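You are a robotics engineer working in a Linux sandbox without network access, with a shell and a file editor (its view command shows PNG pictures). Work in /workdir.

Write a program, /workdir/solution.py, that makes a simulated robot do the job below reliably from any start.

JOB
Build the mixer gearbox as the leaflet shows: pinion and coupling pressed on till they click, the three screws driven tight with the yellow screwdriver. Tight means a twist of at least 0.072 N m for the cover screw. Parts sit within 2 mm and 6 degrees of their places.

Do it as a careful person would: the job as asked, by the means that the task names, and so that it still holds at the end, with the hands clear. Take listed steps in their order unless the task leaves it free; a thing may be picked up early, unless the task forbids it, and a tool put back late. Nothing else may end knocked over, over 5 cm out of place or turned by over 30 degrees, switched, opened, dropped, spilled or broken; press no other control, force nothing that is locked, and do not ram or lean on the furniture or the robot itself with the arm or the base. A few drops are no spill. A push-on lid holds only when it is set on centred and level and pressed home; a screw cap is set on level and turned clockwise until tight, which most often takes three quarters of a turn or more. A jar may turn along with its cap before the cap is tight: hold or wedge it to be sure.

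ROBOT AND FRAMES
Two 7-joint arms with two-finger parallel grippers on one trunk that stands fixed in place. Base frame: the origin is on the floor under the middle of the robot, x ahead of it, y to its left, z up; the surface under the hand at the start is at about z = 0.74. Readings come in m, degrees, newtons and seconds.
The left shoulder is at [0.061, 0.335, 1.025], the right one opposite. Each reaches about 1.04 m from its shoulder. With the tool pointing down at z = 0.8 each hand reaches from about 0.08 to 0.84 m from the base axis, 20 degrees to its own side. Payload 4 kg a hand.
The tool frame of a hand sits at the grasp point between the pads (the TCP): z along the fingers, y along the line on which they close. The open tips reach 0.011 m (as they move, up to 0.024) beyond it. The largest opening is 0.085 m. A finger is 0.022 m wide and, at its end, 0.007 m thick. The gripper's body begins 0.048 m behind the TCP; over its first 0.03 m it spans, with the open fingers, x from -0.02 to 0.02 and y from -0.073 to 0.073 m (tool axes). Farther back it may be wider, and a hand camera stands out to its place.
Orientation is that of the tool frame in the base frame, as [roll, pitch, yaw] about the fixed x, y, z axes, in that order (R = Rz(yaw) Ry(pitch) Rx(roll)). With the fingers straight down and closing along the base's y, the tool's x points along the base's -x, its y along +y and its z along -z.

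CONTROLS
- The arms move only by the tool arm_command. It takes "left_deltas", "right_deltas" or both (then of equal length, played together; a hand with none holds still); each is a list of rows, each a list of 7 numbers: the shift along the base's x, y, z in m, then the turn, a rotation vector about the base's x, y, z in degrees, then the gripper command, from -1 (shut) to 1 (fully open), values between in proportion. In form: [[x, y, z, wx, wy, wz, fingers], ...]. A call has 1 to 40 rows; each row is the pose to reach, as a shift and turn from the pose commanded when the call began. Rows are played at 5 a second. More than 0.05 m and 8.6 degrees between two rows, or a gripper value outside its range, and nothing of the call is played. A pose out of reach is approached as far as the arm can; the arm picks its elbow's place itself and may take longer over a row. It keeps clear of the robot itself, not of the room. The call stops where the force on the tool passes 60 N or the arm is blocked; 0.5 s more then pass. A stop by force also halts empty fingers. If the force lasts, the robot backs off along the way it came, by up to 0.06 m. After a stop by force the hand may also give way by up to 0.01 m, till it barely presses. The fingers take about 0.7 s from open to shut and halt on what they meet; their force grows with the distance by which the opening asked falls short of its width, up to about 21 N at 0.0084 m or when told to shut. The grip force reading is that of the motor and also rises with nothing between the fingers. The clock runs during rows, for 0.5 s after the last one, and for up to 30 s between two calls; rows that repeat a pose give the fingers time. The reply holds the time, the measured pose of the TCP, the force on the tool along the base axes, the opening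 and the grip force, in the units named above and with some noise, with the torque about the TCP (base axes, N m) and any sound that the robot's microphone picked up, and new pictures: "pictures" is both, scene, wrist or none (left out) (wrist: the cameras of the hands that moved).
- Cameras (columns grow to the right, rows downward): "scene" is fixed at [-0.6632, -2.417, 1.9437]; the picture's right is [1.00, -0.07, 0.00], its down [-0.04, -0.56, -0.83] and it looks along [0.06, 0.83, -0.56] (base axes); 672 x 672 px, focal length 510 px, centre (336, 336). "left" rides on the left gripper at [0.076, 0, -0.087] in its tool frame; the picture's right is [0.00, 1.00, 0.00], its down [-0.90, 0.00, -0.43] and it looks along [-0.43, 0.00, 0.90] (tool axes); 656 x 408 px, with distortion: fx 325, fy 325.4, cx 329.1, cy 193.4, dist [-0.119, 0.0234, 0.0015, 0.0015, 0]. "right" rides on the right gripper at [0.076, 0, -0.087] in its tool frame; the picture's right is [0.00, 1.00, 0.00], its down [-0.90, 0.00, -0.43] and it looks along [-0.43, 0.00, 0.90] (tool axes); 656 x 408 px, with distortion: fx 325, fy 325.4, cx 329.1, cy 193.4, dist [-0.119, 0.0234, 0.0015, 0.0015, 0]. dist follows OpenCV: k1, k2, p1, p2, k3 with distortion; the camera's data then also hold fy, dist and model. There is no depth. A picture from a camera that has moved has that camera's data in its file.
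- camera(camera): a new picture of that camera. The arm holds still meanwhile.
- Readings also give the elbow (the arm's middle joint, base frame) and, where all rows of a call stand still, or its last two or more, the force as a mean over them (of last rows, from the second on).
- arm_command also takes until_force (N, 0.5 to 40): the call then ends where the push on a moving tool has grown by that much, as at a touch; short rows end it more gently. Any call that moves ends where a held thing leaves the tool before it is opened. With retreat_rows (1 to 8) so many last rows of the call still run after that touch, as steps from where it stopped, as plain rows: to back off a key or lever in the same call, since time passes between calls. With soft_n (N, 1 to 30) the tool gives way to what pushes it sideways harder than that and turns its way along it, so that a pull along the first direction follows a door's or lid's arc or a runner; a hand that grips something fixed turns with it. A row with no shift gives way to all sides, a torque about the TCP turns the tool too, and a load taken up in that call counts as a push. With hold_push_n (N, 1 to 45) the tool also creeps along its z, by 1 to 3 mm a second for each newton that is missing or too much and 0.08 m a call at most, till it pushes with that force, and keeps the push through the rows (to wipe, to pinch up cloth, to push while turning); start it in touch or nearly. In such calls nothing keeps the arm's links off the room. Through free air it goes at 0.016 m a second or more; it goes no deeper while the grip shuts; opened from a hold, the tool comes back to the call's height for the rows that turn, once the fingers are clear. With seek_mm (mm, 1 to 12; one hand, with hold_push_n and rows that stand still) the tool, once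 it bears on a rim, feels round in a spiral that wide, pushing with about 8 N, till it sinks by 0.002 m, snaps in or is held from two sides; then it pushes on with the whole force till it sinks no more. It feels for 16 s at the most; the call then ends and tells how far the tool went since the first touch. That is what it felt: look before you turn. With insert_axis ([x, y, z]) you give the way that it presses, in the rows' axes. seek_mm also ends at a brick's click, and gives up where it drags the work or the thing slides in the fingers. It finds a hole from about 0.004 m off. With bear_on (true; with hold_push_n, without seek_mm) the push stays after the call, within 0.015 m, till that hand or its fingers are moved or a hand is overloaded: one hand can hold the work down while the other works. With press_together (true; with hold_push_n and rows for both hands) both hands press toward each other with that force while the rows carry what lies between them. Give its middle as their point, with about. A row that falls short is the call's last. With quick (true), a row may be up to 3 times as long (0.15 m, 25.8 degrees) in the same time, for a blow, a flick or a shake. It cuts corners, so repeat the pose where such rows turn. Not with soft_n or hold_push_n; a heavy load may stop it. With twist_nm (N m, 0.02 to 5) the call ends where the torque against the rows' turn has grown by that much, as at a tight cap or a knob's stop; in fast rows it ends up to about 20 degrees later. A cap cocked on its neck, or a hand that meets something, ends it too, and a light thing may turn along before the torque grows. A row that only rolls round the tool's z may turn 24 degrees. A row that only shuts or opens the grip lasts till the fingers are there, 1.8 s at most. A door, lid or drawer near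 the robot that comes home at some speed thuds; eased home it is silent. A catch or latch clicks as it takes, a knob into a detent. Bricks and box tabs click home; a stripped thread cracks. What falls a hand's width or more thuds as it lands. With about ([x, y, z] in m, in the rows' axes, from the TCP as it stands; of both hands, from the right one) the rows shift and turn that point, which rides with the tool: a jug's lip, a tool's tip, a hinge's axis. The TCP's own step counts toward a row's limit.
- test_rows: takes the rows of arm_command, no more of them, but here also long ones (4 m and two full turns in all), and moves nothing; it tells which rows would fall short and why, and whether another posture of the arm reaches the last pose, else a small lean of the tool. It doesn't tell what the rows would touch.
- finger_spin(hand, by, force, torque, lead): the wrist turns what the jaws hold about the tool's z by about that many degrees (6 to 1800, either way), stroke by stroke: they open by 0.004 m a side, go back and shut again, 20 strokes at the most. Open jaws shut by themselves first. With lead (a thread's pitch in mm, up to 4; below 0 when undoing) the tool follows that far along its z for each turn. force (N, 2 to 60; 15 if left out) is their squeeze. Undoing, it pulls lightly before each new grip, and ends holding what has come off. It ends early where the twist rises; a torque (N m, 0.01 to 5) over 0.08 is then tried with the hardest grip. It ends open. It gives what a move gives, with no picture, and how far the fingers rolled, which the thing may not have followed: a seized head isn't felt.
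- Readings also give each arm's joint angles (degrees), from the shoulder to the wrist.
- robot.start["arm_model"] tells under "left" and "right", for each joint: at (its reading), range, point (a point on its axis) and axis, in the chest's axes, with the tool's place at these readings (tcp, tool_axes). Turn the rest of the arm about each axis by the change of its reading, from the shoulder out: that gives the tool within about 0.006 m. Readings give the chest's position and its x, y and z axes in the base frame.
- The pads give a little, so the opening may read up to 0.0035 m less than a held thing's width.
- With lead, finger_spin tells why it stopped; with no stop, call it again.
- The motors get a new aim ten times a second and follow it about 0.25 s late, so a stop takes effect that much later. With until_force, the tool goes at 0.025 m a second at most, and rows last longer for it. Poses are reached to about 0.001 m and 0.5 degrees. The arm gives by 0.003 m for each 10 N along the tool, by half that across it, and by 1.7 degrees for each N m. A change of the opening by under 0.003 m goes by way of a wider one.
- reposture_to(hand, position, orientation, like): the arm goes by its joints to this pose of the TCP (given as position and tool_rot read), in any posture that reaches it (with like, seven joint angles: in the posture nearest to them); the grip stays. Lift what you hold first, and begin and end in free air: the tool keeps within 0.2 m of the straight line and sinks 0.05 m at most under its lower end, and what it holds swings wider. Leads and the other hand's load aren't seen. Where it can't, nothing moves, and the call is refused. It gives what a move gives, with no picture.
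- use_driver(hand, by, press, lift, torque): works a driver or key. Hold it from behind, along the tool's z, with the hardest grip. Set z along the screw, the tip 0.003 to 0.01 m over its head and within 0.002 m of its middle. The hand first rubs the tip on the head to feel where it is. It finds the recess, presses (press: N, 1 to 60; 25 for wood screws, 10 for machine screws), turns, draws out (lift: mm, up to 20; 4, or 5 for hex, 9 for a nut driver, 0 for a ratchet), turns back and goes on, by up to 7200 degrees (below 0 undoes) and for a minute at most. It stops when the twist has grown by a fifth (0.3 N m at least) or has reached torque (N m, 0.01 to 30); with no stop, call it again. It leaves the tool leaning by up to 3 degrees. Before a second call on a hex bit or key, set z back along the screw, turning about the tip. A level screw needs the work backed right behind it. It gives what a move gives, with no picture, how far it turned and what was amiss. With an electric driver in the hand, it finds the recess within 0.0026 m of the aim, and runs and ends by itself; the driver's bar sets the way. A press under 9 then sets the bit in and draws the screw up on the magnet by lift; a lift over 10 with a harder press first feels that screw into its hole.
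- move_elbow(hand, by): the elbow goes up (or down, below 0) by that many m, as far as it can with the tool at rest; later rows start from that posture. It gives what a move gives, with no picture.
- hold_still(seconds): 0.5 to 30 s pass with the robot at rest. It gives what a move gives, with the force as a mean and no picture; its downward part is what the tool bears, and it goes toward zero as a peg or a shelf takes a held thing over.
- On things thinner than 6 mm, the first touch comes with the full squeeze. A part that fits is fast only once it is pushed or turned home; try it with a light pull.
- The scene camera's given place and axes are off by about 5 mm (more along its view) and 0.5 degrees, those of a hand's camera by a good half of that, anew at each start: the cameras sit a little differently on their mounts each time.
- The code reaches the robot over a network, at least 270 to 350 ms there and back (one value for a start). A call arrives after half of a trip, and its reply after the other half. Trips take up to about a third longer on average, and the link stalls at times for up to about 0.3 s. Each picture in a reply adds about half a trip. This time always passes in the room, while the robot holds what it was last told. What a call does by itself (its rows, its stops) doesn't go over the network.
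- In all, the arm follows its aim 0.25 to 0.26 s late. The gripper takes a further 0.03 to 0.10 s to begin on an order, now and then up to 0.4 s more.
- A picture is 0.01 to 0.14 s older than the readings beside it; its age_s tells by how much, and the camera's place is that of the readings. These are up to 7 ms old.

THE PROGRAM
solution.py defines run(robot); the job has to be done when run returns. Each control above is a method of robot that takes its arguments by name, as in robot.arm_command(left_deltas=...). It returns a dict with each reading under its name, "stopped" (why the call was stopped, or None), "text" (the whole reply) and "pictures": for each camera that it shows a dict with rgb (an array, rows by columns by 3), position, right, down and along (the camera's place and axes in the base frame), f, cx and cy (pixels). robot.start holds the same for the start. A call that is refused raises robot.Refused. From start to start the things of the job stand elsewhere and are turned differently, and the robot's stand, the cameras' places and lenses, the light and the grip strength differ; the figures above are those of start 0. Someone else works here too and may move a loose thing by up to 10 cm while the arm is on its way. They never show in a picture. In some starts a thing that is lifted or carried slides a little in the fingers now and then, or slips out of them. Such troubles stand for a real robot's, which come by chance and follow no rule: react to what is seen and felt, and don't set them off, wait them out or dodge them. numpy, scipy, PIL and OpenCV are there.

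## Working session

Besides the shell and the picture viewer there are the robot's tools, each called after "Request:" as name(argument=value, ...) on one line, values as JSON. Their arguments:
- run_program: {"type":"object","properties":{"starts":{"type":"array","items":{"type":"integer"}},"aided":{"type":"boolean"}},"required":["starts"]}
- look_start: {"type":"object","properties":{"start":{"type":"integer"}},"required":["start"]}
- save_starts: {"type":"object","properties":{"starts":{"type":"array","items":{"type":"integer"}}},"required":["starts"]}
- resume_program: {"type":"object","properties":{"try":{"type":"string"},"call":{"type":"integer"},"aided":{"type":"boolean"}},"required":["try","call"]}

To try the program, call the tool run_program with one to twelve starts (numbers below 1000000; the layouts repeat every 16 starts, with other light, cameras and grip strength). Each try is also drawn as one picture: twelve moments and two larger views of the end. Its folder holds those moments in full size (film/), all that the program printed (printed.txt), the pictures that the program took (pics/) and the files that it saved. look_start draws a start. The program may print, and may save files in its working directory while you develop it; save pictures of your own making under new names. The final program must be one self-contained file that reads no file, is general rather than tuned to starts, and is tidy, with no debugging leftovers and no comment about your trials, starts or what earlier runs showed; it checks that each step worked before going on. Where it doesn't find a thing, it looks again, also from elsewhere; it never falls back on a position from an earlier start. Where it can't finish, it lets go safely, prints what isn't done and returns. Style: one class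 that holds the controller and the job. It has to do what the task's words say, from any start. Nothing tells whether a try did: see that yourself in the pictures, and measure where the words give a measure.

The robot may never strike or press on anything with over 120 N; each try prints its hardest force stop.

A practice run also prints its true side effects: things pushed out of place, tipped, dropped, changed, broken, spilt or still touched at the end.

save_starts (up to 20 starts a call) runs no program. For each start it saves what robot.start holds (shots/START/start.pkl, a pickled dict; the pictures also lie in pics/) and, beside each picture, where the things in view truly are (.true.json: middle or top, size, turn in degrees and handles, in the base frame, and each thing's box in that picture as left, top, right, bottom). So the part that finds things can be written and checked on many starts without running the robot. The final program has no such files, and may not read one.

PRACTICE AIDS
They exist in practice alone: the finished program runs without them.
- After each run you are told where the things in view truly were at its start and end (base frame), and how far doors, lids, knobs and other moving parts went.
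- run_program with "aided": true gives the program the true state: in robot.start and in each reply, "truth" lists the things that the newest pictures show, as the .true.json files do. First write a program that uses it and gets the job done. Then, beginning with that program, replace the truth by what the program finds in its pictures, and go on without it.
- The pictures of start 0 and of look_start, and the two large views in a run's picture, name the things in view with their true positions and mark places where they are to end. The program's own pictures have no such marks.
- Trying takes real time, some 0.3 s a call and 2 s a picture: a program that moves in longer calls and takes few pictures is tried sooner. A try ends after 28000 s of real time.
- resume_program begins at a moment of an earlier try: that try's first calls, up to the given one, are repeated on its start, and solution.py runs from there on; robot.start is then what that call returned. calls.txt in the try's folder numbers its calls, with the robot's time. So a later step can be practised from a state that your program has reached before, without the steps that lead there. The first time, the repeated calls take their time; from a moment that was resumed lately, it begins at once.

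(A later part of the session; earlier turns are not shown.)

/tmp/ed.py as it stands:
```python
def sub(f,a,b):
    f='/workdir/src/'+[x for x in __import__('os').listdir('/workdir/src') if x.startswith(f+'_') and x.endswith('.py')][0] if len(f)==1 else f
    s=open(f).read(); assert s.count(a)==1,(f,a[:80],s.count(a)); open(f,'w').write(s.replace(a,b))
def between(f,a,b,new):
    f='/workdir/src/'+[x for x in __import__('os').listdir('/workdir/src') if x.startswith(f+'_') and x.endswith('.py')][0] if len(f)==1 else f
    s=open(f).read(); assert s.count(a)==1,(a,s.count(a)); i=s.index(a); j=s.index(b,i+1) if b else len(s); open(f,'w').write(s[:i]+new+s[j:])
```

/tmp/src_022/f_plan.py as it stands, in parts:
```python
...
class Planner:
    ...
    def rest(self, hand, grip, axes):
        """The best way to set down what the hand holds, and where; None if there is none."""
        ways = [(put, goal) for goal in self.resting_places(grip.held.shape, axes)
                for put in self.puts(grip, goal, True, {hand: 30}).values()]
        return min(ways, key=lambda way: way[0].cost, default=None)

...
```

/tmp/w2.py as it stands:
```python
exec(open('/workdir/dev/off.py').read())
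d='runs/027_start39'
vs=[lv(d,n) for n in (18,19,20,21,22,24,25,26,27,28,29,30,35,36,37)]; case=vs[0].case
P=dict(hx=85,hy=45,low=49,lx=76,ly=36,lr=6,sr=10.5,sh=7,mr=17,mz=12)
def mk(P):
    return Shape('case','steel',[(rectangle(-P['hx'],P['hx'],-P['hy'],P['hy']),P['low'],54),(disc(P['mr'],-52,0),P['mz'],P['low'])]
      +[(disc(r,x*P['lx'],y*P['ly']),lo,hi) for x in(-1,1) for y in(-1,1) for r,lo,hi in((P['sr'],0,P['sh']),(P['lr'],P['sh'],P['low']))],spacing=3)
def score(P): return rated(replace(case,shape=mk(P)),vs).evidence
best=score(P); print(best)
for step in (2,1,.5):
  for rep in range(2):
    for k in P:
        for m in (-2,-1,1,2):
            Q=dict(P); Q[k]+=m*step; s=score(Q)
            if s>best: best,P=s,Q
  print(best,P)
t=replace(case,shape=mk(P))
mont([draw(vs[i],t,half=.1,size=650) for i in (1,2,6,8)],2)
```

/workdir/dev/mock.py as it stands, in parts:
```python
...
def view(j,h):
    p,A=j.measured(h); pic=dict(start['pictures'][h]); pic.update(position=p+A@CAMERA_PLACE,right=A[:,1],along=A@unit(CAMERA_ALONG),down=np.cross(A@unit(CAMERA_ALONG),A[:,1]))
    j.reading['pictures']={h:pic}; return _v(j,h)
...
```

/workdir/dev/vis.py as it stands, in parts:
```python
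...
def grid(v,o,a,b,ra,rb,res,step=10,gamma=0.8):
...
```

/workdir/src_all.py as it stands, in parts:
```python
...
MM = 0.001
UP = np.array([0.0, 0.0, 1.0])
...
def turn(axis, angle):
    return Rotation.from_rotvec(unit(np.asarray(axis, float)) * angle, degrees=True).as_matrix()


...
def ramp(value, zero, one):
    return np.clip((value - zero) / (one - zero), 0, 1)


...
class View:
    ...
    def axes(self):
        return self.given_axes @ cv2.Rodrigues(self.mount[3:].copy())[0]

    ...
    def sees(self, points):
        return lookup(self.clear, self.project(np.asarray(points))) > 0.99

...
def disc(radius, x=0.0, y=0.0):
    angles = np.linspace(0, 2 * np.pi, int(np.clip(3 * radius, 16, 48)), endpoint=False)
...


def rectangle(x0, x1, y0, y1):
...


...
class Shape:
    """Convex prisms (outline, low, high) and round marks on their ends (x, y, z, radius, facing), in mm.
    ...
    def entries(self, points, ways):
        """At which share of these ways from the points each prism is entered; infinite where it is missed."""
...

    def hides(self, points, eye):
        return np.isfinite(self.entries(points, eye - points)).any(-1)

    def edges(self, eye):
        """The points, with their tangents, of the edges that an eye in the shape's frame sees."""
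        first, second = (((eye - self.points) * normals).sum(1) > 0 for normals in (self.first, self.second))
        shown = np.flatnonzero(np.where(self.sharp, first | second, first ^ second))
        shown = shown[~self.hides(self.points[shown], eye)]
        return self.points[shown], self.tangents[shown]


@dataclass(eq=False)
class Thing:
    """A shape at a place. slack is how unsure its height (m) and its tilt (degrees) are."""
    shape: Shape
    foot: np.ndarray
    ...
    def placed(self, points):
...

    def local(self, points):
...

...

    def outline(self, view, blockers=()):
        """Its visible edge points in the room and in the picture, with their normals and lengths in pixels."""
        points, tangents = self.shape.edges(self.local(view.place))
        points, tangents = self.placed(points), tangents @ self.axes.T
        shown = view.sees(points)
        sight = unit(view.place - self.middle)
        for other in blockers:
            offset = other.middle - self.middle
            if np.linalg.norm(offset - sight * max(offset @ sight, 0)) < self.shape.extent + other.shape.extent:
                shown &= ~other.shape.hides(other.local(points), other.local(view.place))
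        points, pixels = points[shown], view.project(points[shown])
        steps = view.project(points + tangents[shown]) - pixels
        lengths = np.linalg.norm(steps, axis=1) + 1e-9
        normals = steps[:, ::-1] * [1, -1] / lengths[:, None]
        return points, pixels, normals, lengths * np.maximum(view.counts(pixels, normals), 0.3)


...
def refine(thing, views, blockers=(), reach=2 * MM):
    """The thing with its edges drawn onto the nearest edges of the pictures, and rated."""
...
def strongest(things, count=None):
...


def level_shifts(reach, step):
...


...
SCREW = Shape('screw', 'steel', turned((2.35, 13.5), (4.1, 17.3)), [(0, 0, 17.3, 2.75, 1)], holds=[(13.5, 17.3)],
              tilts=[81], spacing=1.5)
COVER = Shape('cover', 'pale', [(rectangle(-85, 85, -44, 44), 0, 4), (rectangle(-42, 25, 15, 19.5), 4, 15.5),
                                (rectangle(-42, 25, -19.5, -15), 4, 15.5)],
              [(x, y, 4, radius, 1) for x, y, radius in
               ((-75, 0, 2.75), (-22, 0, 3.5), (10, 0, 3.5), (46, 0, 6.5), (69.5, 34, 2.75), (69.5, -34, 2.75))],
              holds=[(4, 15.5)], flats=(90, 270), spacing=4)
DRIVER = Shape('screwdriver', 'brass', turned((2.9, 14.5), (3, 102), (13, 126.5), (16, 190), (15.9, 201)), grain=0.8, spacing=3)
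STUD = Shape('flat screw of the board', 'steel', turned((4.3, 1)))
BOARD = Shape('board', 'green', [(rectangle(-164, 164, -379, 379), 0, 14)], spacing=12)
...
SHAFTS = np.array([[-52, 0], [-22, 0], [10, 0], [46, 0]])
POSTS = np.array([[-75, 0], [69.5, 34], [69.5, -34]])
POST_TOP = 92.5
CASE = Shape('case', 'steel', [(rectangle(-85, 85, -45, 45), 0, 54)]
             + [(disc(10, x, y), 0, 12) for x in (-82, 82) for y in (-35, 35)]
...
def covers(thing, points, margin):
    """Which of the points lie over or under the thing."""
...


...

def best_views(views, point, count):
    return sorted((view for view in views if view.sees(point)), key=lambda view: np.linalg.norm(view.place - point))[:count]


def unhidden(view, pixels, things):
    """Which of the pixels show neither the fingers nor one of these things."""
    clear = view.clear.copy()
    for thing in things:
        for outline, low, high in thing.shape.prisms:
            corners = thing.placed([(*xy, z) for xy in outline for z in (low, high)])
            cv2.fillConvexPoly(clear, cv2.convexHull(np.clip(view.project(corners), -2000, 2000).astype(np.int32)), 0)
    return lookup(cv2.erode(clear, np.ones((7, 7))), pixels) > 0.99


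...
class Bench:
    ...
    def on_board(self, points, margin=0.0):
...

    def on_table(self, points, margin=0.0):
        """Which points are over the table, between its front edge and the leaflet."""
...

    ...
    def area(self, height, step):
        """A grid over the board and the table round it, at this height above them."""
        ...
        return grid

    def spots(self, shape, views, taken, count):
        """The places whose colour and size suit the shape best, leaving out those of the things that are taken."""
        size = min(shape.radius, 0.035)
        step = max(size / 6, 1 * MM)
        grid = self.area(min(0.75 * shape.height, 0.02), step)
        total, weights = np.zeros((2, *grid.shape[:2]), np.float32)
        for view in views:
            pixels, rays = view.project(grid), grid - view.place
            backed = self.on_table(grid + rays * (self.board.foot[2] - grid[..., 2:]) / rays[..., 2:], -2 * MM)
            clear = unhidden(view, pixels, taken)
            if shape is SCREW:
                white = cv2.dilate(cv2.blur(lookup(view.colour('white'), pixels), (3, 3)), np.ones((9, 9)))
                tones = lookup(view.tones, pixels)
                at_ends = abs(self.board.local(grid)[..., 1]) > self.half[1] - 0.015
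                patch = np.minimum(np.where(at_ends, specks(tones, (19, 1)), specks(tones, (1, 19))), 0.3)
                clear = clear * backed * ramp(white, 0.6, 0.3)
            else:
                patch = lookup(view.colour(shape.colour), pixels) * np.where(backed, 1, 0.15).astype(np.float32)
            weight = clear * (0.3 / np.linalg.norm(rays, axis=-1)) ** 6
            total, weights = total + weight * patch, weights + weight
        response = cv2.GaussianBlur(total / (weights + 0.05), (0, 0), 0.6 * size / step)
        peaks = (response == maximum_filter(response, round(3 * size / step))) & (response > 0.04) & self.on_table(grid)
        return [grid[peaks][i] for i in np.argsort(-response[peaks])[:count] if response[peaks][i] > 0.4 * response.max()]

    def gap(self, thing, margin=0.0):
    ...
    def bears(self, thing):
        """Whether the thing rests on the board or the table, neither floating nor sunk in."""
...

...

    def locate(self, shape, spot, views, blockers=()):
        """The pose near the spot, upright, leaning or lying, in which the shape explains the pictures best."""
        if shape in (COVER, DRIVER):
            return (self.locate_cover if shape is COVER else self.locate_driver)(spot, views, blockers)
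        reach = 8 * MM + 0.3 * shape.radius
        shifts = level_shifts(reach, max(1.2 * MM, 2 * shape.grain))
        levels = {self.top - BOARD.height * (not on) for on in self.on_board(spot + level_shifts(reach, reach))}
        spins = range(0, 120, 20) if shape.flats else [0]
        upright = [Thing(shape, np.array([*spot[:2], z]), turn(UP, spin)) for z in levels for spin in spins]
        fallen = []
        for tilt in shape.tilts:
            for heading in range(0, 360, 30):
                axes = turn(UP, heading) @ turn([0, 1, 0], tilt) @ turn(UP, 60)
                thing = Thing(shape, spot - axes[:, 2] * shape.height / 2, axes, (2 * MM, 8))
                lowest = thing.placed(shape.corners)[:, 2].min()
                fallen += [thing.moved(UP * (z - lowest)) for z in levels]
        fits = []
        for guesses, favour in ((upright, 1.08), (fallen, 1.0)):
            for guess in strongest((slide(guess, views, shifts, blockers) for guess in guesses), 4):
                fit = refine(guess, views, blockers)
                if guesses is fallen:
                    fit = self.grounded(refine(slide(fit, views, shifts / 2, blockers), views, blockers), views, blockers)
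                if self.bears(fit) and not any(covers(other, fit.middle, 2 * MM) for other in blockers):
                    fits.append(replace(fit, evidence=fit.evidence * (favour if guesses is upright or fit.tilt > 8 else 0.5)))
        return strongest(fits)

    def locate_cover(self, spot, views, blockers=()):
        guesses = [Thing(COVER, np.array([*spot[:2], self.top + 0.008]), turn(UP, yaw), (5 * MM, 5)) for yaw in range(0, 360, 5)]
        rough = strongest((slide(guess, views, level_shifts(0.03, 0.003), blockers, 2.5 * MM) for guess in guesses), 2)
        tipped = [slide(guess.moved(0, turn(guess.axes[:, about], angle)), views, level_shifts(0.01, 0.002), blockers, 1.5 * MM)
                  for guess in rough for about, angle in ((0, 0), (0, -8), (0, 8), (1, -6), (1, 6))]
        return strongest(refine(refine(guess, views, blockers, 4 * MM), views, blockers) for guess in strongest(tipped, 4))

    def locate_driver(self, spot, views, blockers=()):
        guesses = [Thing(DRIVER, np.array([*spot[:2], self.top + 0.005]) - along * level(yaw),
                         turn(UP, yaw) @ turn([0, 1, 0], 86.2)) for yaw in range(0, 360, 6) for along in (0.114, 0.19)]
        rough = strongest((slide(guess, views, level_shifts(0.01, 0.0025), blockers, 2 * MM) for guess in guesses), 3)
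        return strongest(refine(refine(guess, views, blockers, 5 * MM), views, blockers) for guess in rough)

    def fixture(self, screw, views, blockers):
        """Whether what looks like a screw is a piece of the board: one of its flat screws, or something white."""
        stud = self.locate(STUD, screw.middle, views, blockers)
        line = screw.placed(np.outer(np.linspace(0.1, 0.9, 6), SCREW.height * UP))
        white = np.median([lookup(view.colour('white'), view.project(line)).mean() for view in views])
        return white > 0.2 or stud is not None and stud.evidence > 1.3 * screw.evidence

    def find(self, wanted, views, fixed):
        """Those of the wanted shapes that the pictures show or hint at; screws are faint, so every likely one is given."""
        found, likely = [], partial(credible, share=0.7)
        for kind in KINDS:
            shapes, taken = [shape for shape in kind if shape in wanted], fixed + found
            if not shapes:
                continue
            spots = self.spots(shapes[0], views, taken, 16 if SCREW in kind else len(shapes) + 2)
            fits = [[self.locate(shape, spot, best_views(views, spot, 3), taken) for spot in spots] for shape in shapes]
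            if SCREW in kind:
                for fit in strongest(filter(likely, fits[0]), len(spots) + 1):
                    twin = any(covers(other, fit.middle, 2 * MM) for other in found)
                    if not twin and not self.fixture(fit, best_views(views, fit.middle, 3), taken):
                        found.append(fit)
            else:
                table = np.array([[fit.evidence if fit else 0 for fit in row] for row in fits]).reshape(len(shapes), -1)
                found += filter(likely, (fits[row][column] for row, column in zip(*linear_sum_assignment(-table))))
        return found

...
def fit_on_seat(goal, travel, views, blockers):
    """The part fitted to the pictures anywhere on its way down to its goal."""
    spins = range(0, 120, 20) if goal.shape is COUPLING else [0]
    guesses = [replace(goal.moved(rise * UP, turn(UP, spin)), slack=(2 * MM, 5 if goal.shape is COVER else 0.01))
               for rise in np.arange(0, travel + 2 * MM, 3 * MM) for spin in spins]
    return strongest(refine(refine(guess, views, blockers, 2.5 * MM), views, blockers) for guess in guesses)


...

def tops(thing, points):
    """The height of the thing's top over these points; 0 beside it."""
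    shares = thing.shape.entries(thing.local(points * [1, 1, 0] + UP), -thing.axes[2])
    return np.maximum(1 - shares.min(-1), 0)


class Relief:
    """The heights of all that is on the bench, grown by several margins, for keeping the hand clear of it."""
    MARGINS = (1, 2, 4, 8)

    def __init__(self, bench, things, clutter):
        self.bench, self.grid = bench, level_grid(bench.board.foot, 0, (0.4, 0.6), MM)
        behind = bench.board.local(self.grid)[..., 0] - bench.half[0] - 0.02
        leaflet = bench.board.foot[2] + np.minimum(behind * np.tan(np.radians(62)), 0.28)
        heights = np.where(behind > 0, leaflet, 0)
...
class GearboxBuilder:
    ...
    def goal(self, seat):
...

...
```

View /tmp/a.png

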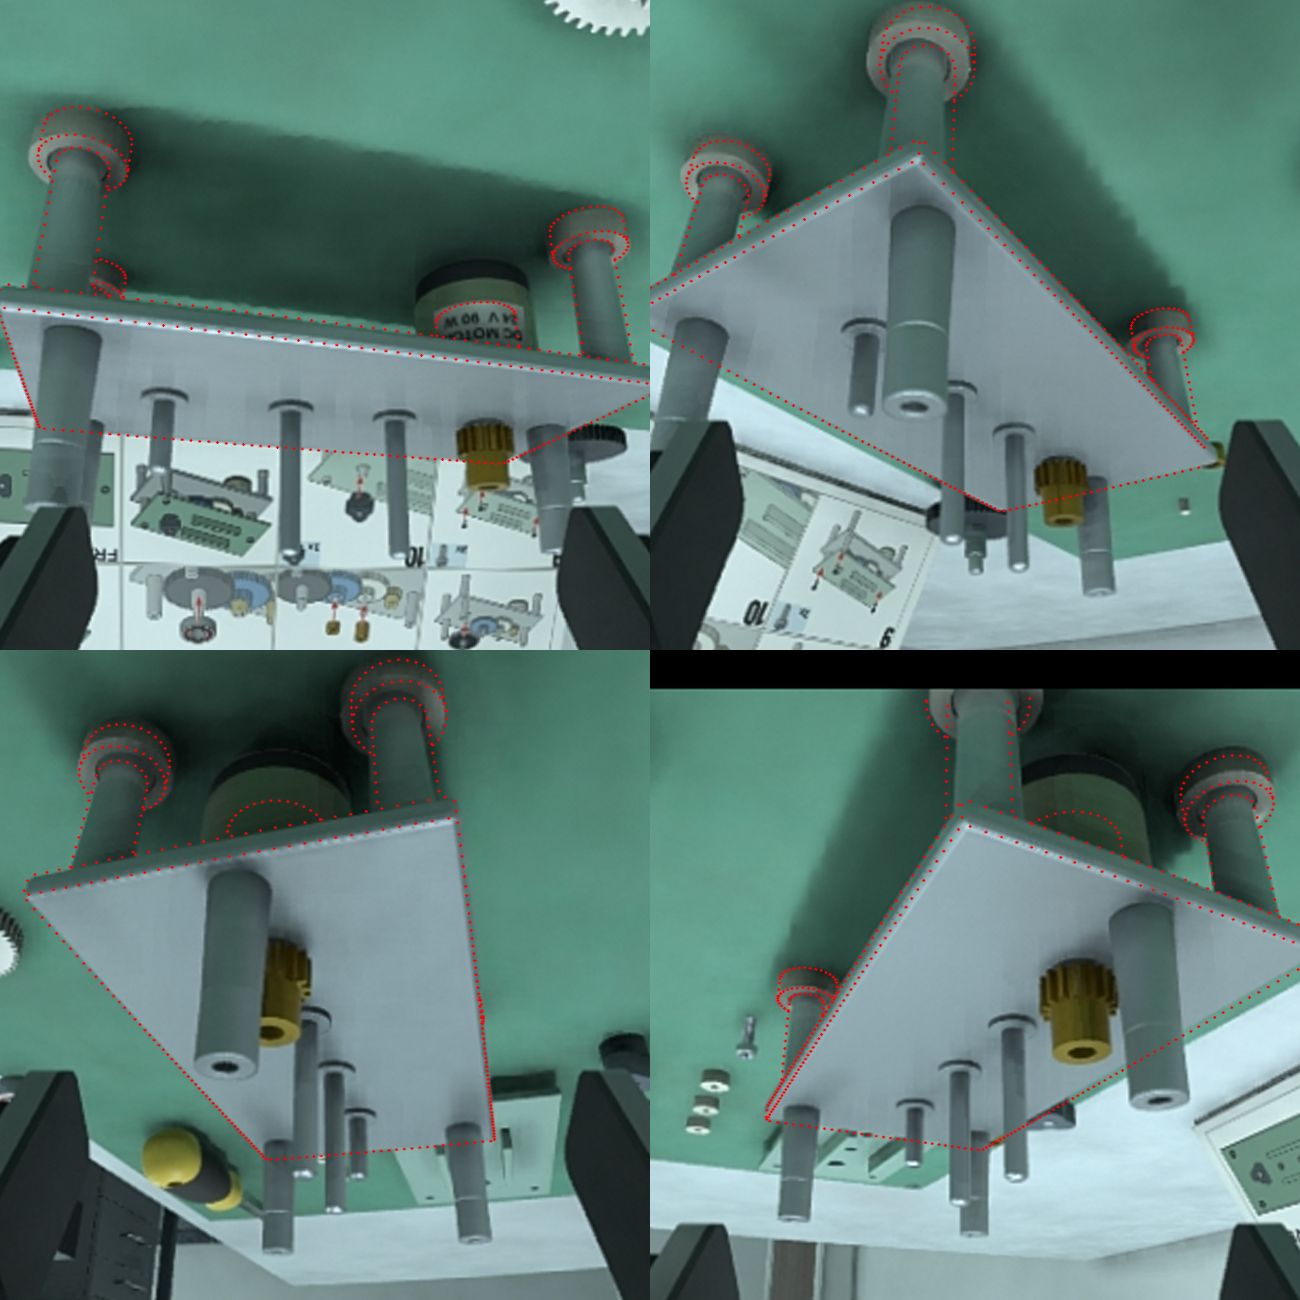

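```bash
cd /workdir; sed -i "s/^P=dict.*/P=dict(hx=85,hy=45,low=48,lx=74,ly=35,lr=7,sr=11,sh=8,mr=18,mz=8)/; s/for step in (2,1,.5)/for step in (1,.5)/" /tmp/w2.py; python /tmp/w2.py
```

```text
35.40038730421791
59.74517438668222 {'hx': 84, 'hy': 44, 'low': 48, 'lx': 74, 'ly': 34, 'lr': 7, 'sr': 12, 'sh': 8, 'mr': 16, 'mz': 9}
61.78680377640116 {'hx': 84, 'hy': 44, 'low': 48, 'lx': 74.5, 'ly': 34, 'lr': 6.5, 'sr': 12, 'sh': 7.5, 'mr': 17.0, 'mz': 10.0}
```

View /tmp/a.png

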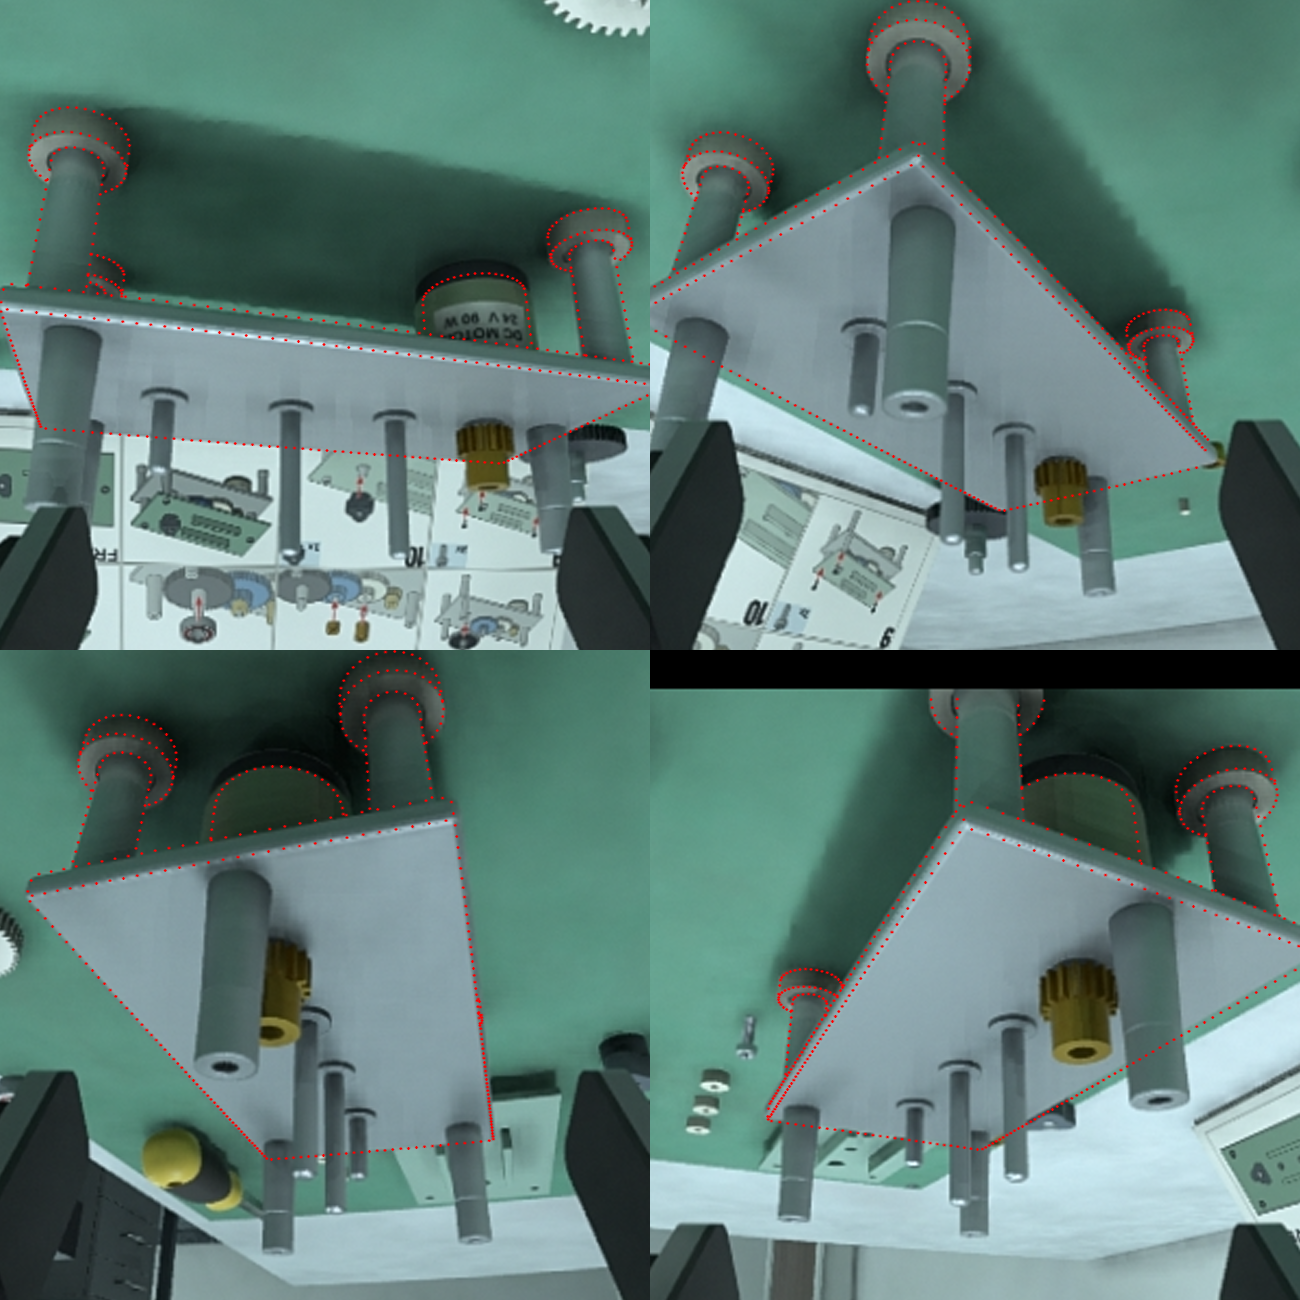

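```bash
cd /workdir; cat > /tmp/e1.py <<'E'
exec(open('/tmp/ed.py').read())
# ---- case model
between('d',"POST_TOP = 92.5\n","\n\n@dataclass(eq=False)\nclass Seat",'''LEGS = list(product((-74.5, 74.5), (-34, 34)))
PLATE_BOTTOM, PLATE_TOP, POST_TOP = 48, 54, 92.5
UNDERCARRIAGE = Shape('legs and motor', 'steel', [(disc(18.5, *SHAFTS[0]), 4, PLATE_BOTTOM)]
                      + [(disc(radius, *xy), 0, top) for xy in LEGS for radius, top in ((12, 8), (7, PLATE_BOTTOM))], spacing=8)
CASE = Shape('case', 'steel', [(rectangle(-85, 85, -45, 45), PLATE_BOTTOM, PLATE_TOP)]
             + [[size / MM for size in prism] for prism in UNDERCARRIAGE.prisms]
             + [(disc(3, *xy), PLATE_TOP, top) for xy, top in zip(SHAFTS, (69, 96, 96, 75))]
             + [(disc(6.5, *xy), PLATE_TOP, POST_TOP) for xy in POSTS], spacing=8)
''')
# ---- Thing helpers
sub('c','''    def outline(self, view, blockers=()):
''','''    def hides(self, points, eye):
        return self.shape.hides(self.local(points), self.local(eye))

    def clashes(self, other):
        """Whether its core lies within the other thing."""
        core = (self.placed(self.shape.corners) + self.middle) / 2
        return other.hides(core, core + 0.1 * MM * UP).any()

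    def tops(self, points):
        """The height of its top over these points; 0 beside it."""
        return np.maximum(1 - self.shape.entries(self.local(points * [1, 1, 0] + UP), -self.axes[2]).min(-1), 0)

    def outline(self, view, blockers=()):
''')
sub('c',"shown &= ~other.shape.hides(other.local(points), other.local(view.place))","shown &= ~other.hides(points, view.place)")
between('f',"def tops(thing, points):","class Relief:","")
# ---- finding
between('e',"def best_views(","def unhidden(",'''def best_views(views, point, blockers):
    """The three nearest views that show the point."""
    showing = (view for view in views if view.sees(point) and not any(other.hides(point, view.place) for other in blockers))
    return sorted(showing, key=lambda view: np.linalg.norm(view.place - point))[:3]


def skyline(things, grid):
    """The height of the highest of the things over each point of a grid; 0 where there is none."""
    heights = np.zeros(grid.shape[:-1])
    for thing in things:
        near = np.hypot(*(grid - thing.middle).T[:2]).T < thing.shape.extent
        heights[near] = np.maximum(heights[near], thing.tops(grid[near]))
    return heights


''')
sub('e','''    def spots(self, shape, views, taken, count):
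        """The places whose colour and size suit the shape best, leaving out those of the things that are taken."""
''','''    def spots(self, shape, views, taken, count, perched):
        """The places whose colour and size suit the shape best: beside the things that are taken, or perched on them."""
''')
sub('e','''        grid = self.area(min(0.75 * shape.height, 0.02), step)
        total,''','''        grid = self.area(0, step)
        allowed = self.on_table(grid)
        if perched:
            heights = skyline(taken, grid)
            allowed, grid[..., 2] = heights > 0, np.maximum(grid[..., 2], heights)
            taken = [thing for thing in taken if thing.shape.colour == shape.colour and thing.shape is not CASE]
        grid[..., 2] += min(0.75 * shape.height, 0.02)
        total,''')
sub('e',"clear = clear * backed * ramp(white, 0.6, 0.3)","clear = clear * (allowed if perched else backed * ramp(white, 0.6, 0.3))")
sub('e','''        peaks = (response == maximum_filter(response, round(3 * size / step))) & (response > 0.04) & self.on_table(grid)
        return [grid[peaks][i] for i in np.argsort(-response[peaks])[:count] if response[peaks][i] > 0.4 * response.max()]
''','''        response *= allowed | (not perched)
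        peaks = (response == maximum_filter(response, round(3 * size / step))) & (response > 0.04) & allowed
        return [grid[peaks][i] for i in np.argsort(-response[peaks])[:count] if response[peaks][i] > 0.4 * response.max()]
''')
between('e',"    def locate(self, shape, spot","        spins = range(0, 120, 20) if shape.flats",'''    def levels(self, spot, reach, blockers, perched):
        """The heights of the surfaces near the spot on which something there may rest."""
        if not perched:
            return set(self.top - BOARD.height * ~self.on_board(spot + level_shifts(reach, reach)))
        heights = skyline(blockers, spot + level_shifts(reach, reach / 5))
        return set(np.round(heights[abs(heights + 0.01 - spot[2]) < 0.03] / 0.002) * 0.002)

    def locate(self, shape, spot, views, blockers, perched=False):
        """The pose near the spot, upright, leaning or lying, in which the shape explains the pictures best."""
        if shape in (COVER, DRIVER):
            return (self.locate_cover if shape is COVER else self.locate_driver)(spot, views, blockers)
        reach = 8 * MM + 0.3 * shape.radius
        shifts = level_shifts(reach, max(1.2 * MM, 2 * shape.grain))
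        levels, slack = self.levels(spot, reach, blockers, perched), (1 * MM, 0.01) if perched else Thing.slack
''')
sub('e',"turn(UP, spin)) for z in levels for spin in spins]","turn(UP, spin), slack) for z in levels for spin in spins]")
sub('e',"if self.bears(fit) and not any(covers(other, fit.middle, 2 * MM) for other in blockers):","if self.bears(fit) != perched and not any(map(fit.clashes, blockers)):")
sub('e','''    def locate_cover(self, spot, views, blockers=()):
        guesses = [Thing(COVER, np.array([*spot[:2], self.top + 0.008]), turn(UP, yaw), (5 * MM, 5)) for yaw in range(0, 360, 5)]''',
'''    def locate_cover(self, spot, views, blockers):
        foot = np.array([*spot[:2], max(self.top + 0.008, spot[2] - 0.01)])
        guesses = [Thing(COVER, foot, turn(UP, yaw), (5 * MM, 5)) for yaw in range(0, 360, 5)]''')
sub('e',"def locate_driver(self, spot, views, blockers=()):","def locate_driver(self, spot, views, blockers):")
sub('e','''        stud = self.locate(STUD, screw.middle, views, blockers)
''','''        if not views or not self.bears(screw):
            return False
        stud = self.locate(STUD, screw.middle, views, blockers)
''')
sub('e',"def find(self, wanted, views, fixed):","def find(self, wanted, views, fixed, perched=False):")
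sub('e',"16 if SCREW in kind else len(shapes) + 2)","16 if SCREW in kind else len(shapes) + 2, perched)")
sub('e',"fits = [[self.locate(shape, spot, best_views(views, spot, 3), taken) for spot in spots] for shape in shapes]","fits = [[self.locate(shape, spot, best_views(views, spot, taken), taken, perched) for spot in spots] for shape in shapes]")
sub('e',"best_views(views, fit.middle, 3), taken)","best_views(views, fit.middle, taken), taken)")
sub('e','''    return strongest(refine(refine(guess, views, blockers, 2.5 * MM), views, blockers) for guess in guesses)
''','''    fits = (refine(refine(guess, views, blockers, 2.5 * MM), views, blockers) for guess in guesses)
    return strongest(fit for fit in fits if fit.foot[2] > goal.foot[2] - 2.5 * MM)
''')
E
python /tmp/e1.py; cat dev/reg.py; cat /tmp/v13.py; cat /tmp/v14.py; cat dev/mock.py
```

```text
exec(open('/workdir/dev/off.py').read())
import time
cv2.setNumThreads(1)
WANT=[s.shape for s in GEAR_TRAIN+SCREW_SEATS+[COUPLING_SEAT]]+[DRIVER]
SH['cross screwdriver']=DRIVER
only=os.environ.get('ONLY')
for d in sys.argv[1:]:
    sv,case,B=benchof(d); t0=time.time()
    T={}
    for v in sv:
        for t in v.read.get('truth',[]):
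            if t['name'] in SH: T[(t['name'],tuple(np.round(t['centre'],2)))]=t
    if only:
        k=lv(d,17); base=[t for t in k.loose if t.shape is not SCREW]; F=B.find([SCREW],sv,[case]+base); T={a:t for a,t in T.items() if SH[t['name']] is SCREW}
    else: F=B.find(WANT,sv,[case])
    s=d[-11:]+' %.0fs'%(time.time()-t0); used=set()
    for t in T.values():
        c=[f for f in F if f.shape is SH[t['name']] and np.linalg.norm((f.middle-t['centre'])[:2])<.007]
        if not c: s+=' MISSING %s %s'%(t['name'],t['centre'])
        else:
            used.add(id(c[0]))
            if c[0].shape is SCREW or not credible(c[0],1.2): s+=' %s m%.2f e%.1f'%(c[0].shape.name,c[0].match,c[0].evidence)
    for f in F:
        if id(f) not in used: s+=' FALSE %s %s m%.2f e%.1f'%(f.shape.name,(f.middle*1000).round(),f.match,f.evidence)
    print(s,flush=True)
exec(open('/workdir/dev/off.py').read())
import time
def job(d,n):
    sv,case,B=benchof(d); k=lv(d,n); j=GearboxBuilder.__new__(GearboxBuilder)
    j.bench,j.case,j.loose,j.mounted,j.ceiling,j.setbacks,j.struck=B,case,k.loose,k.mounted,.884,Counter(),[]
    k0=lv(d,17); j.clutter=B.clutter(sv,[case]+k0.loose); j.driver_home=[t for t in k0.loose if t.shape is DRIVER][0]
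    j.pose=lambda h:hand_pose(h,MIDWAY[h],180,0); return j,sv
def show(p): return p and (p.take.hand,p.take.pose.round(3),p.take.posture,'w%.0f'%(p.grip.width*1000),p.put.pose.round(3),p.goal and p.goal.middle)
if __name__=='__main__':
  j,sv=job('/workdir/runs/025_start21',17); m=lastmounts('/workdir/runs/025_start21'); s2=[lv('/workdir/runs/025_start21',i,m) for i in range(52,60)]; [j.bench.adopt(v) for v in s2]
  j.mounted=s2[0].mounted; j.loose=j.bench.find([DRIVER,COUPLING],s2,j.fixed()); t=[t for t in j.loose if t.shape is DRIVER][0]; print(t.middle,t.axis)
  t0=time.time(); print(show(j.plan(t,None)),time.time()-t0)
  j,sv=job('/workdir/runs/025_start20',94); m=lastmounts('/workdir/runs/025_start20'); s2=[lv('/workdir/runs/025_start20',i,m) for i in (92,93,94)]
  t=[t for t in j.loose if t.shape is SCREW][0]; t=j.relist(t,j.bench.locate(SCREW,t.middle,s2,j.besides(t))); print(t.middle-j.case.foot,t.axis)
  t0=time.time()
  try: print(show(j.plan(t,j.goal(SCREW_SEATS[2]))),time.time()-t0)
  except Crowded as e: print(e,time.time()-t0)
  mont([full(v,[t]) for v in s2],2)
exec(open('/tmp/v13.py').read().split("if __name__")[0])
cv2.setNumThreads(1)
d=sys.argv[1]
j,sv=job(d,17); j.clutter=np.zeros((0,3)); j.mounted=[j.goal(s) for s in GEAR_TRAIN+SCREW_SEATS[:2]]; print(j.case.foot)
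def lying(shape,p,h):
    t=Thing(shape,p,turn(UP,h)@turn([0,1,0],shape.tilts[0])); t=t.moved(p-t.middle); return t.moved(UP*(j.bench.top-t.placed(shape.corners)[:,2].min()))
for name,mk in (('screw up',lambda p:Thing(SCREW,p,np.eye(3))),('screw 0',lambda p:lying(SCREW,p,0)),('screw 45',lambda p:lying(SCREW,p,45)),('screw 90',lambda p:lying(SCREW,p,90)),('coupling',lambda p:Thing(COUPLING,p,turn(UP,20))),('coupling ly45',lambda p:lying(COUPLING,p,45))):
    s=name
    for side,base,dirn in (('far',(45,0),(1,0)),('near',(-45,0),(-1,0)),('end',(0,-85),(0,-1))):
        for gap in (6,10,14,18,22,26,32,40,50,60):
            p=np.array([*j.case.foot[:2]+(np.array(base)+gap*np.array(dirn))*MM,j.bench.top]); t=mk(p); j.loose=[t]
            try: j.plan(t,j.goal(SCREW_SEATS[2] if t.shape is SCREW else COUPLING_SEAT)); break
            except Crowded: pass
        s+=' %s %d'%(side,gap)
    print(s,flush=True)
"""Kinematic dry run to catch slips in the code paths (no physics, pictures are canned)."""
import sys; sys.path.insert(0,'/tmp'); sys.path.insert(0,'/workdir/dev')
import os,pickle,random,numpy as np
os.makedirs('/tmp/mock',exist_ok=True); os.chdir('/tmp/mock')
import t5; s=int(sys.argv[1]); d,vs,sv,T,case0,B0=t5.prep(s); F0=t5.found(d)
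exec(open('/workdir/solution.py').read())
pickle.dump=lambda *a:None; _dump=None
start=pickle.load(open(f'/workdir/shots/{s}/start.pkl','rb')); NAME={q.name:q for k in KINDS for q in k}
class Robot:
    class Refused(Exception): pass
    def __init__(s): s.start=start; s.r=dict(start); s.job=None; s.n=0
    def put(s,h,p,A,posture=USUAL):
        s.r[h+'_position']=list(p); s.r[h+'_tool_rot']=list(Rotation.from_matrix(A).as_euler('xyz',degrees=True))
        hd=bearing(A[:,1])-90; pose=np.array([*p,hd,np.degrees(np.arctan2(-A[:,2]@level(hd),-A[2,2]))]); q,e=joint_angles(h,pose,*posture)
        s.r[h+'_joint angles']=list(q); s.r[h+'_elbow']=e
    def out(s,**k): s.r.update(stopped=None,text='snap'); s.r.update(k); return s.r
    def arm_command(s,**k):
        stop=None
        for h in HANDS:
            if h+'_deltas' in k:
                R=np.array(k[h+'_deltas']); assert len(R)<=40; D=np.diff(np.vstack([np.zeros(7),R]),axis=0)
                Q=Rotation.from_rotvec(np.vstack([np.zeros(3),R[:,3:6]]),degrees=True)
                assert np.linalg.norm(D[:,:3],axis=1).max()<=.05 and np.degrees((Q[1:]*Q[:-1].inv()).magnitude()).max()<8.6 and abs(R[:,6]).max()<=1,R
                p,A=s.job.measured(h); p=p+R[-1,:3]; A=Q[-1].as_matrix()@A
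                if 'hold_push_n' in k:
                    if 'twist_nm' in k: p[2]-=.0065; s.n+=1; stop='the torque grew' if s.n%26>22 else None
                    elif s.job.holding[h].held.shape is DRIVER: p[2]-=.02
                    else: p[2]-=.06
                s.put(h,p,A,s.job.posture[h]); s.r[h+'_grip_width']=(R[-1,6]+1)*.0425 or s.width*(random.random()>.04)
        return s.out(stopped=stop)
    def camera(s,camera): return s.out()
    def move_elbow(s,**k): return s.out()
    def reposture_to(s,hand,position,orientation,like):
        if random.random()<.2: raise s.Refused('no')
        s.put(hand,position,Rotation.from_euler('xyz',orientation,degrees=True).as_matrix(),(15,like[5]<0)); return s.out()
robot=Robot(); job=robot.job=Dev(robot)
mk=lambda t:Thing(NAME[t.shape.name],t.foot,t.axes,t.slack,.6,9)
def fb(): job.case=Thing(CASE,case0.foot,case0.axes); job.views=[job.view('left')]; job.bench=Bench(Thing(BOARD,B0.board.foot,B0.board.axes),job.views); job.bench.table_edge=-.2
job.find_bench=fb
world=[mk(t) for t in F0]
Bench.find=lambda b,w,v,f:[replace(t) for t in world if t.shape in w]; Bench.clutter=lambda *a:np.zeros((0,3)); Bench.fixture=lambda *a:False
Bench.locate=lambda b,sh,spot,*a:replace(min((t for t in world if t.shape is sh),key=lambda t:np.linalg.norm(t.middle-spot)))
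rated=lambda t,*a:replace(t,match=0)
_sighted=lambda t,*a:replace(t,match=.6 if random.random()>.1 else 0,evidence=9); find_bit=lambda v,near,r:near
_v=Dev.view
def view(j,h):
    p,A=j.measured(h); pic=dict(start['pictures'][h]); pic.update(position=p+A@CAMERA_PLACE,right=A[:,1],along=A@unit(CAMERA_ALONG),down=np.cross(A@unit(CAMERA_ALONG),A[:,1]))
    j.reading['pictures']={h:pic}; return _v(j,h)
Dev.view=view
_gr=Dev.grasp; _sd=Dev.set_down
def grasp(j,plan,thing): j.lastplan=plan; robot.width=plan.grip.width; j.last=min((t for t in world if t.shape is thing.shape),key=lambda t:np.linalg.norm(t.middle-thing.middle)); _gr(j,plan,thing)
def sd(j,put):
    t=j.in_hand(put.hand); _sd(j,put)
    if put is j.lastplan.put and t.shape is not DRIVER: j.last.foot=j.lastplan.goal.foot; j.last.axes=np.eye(3)
_in=Dev.mount
def ins(j,*a):
    r=_in(j,*a)
    if r and j.last in world: world.remove(j.last)
    return r
Dev.grasp=grasp; Dev.set_down=sd; Dev.mount=ins
_fos=lambda g,*a:replace(g,match=.6*(random.random()>.5),evidence=9)
job.build()
```

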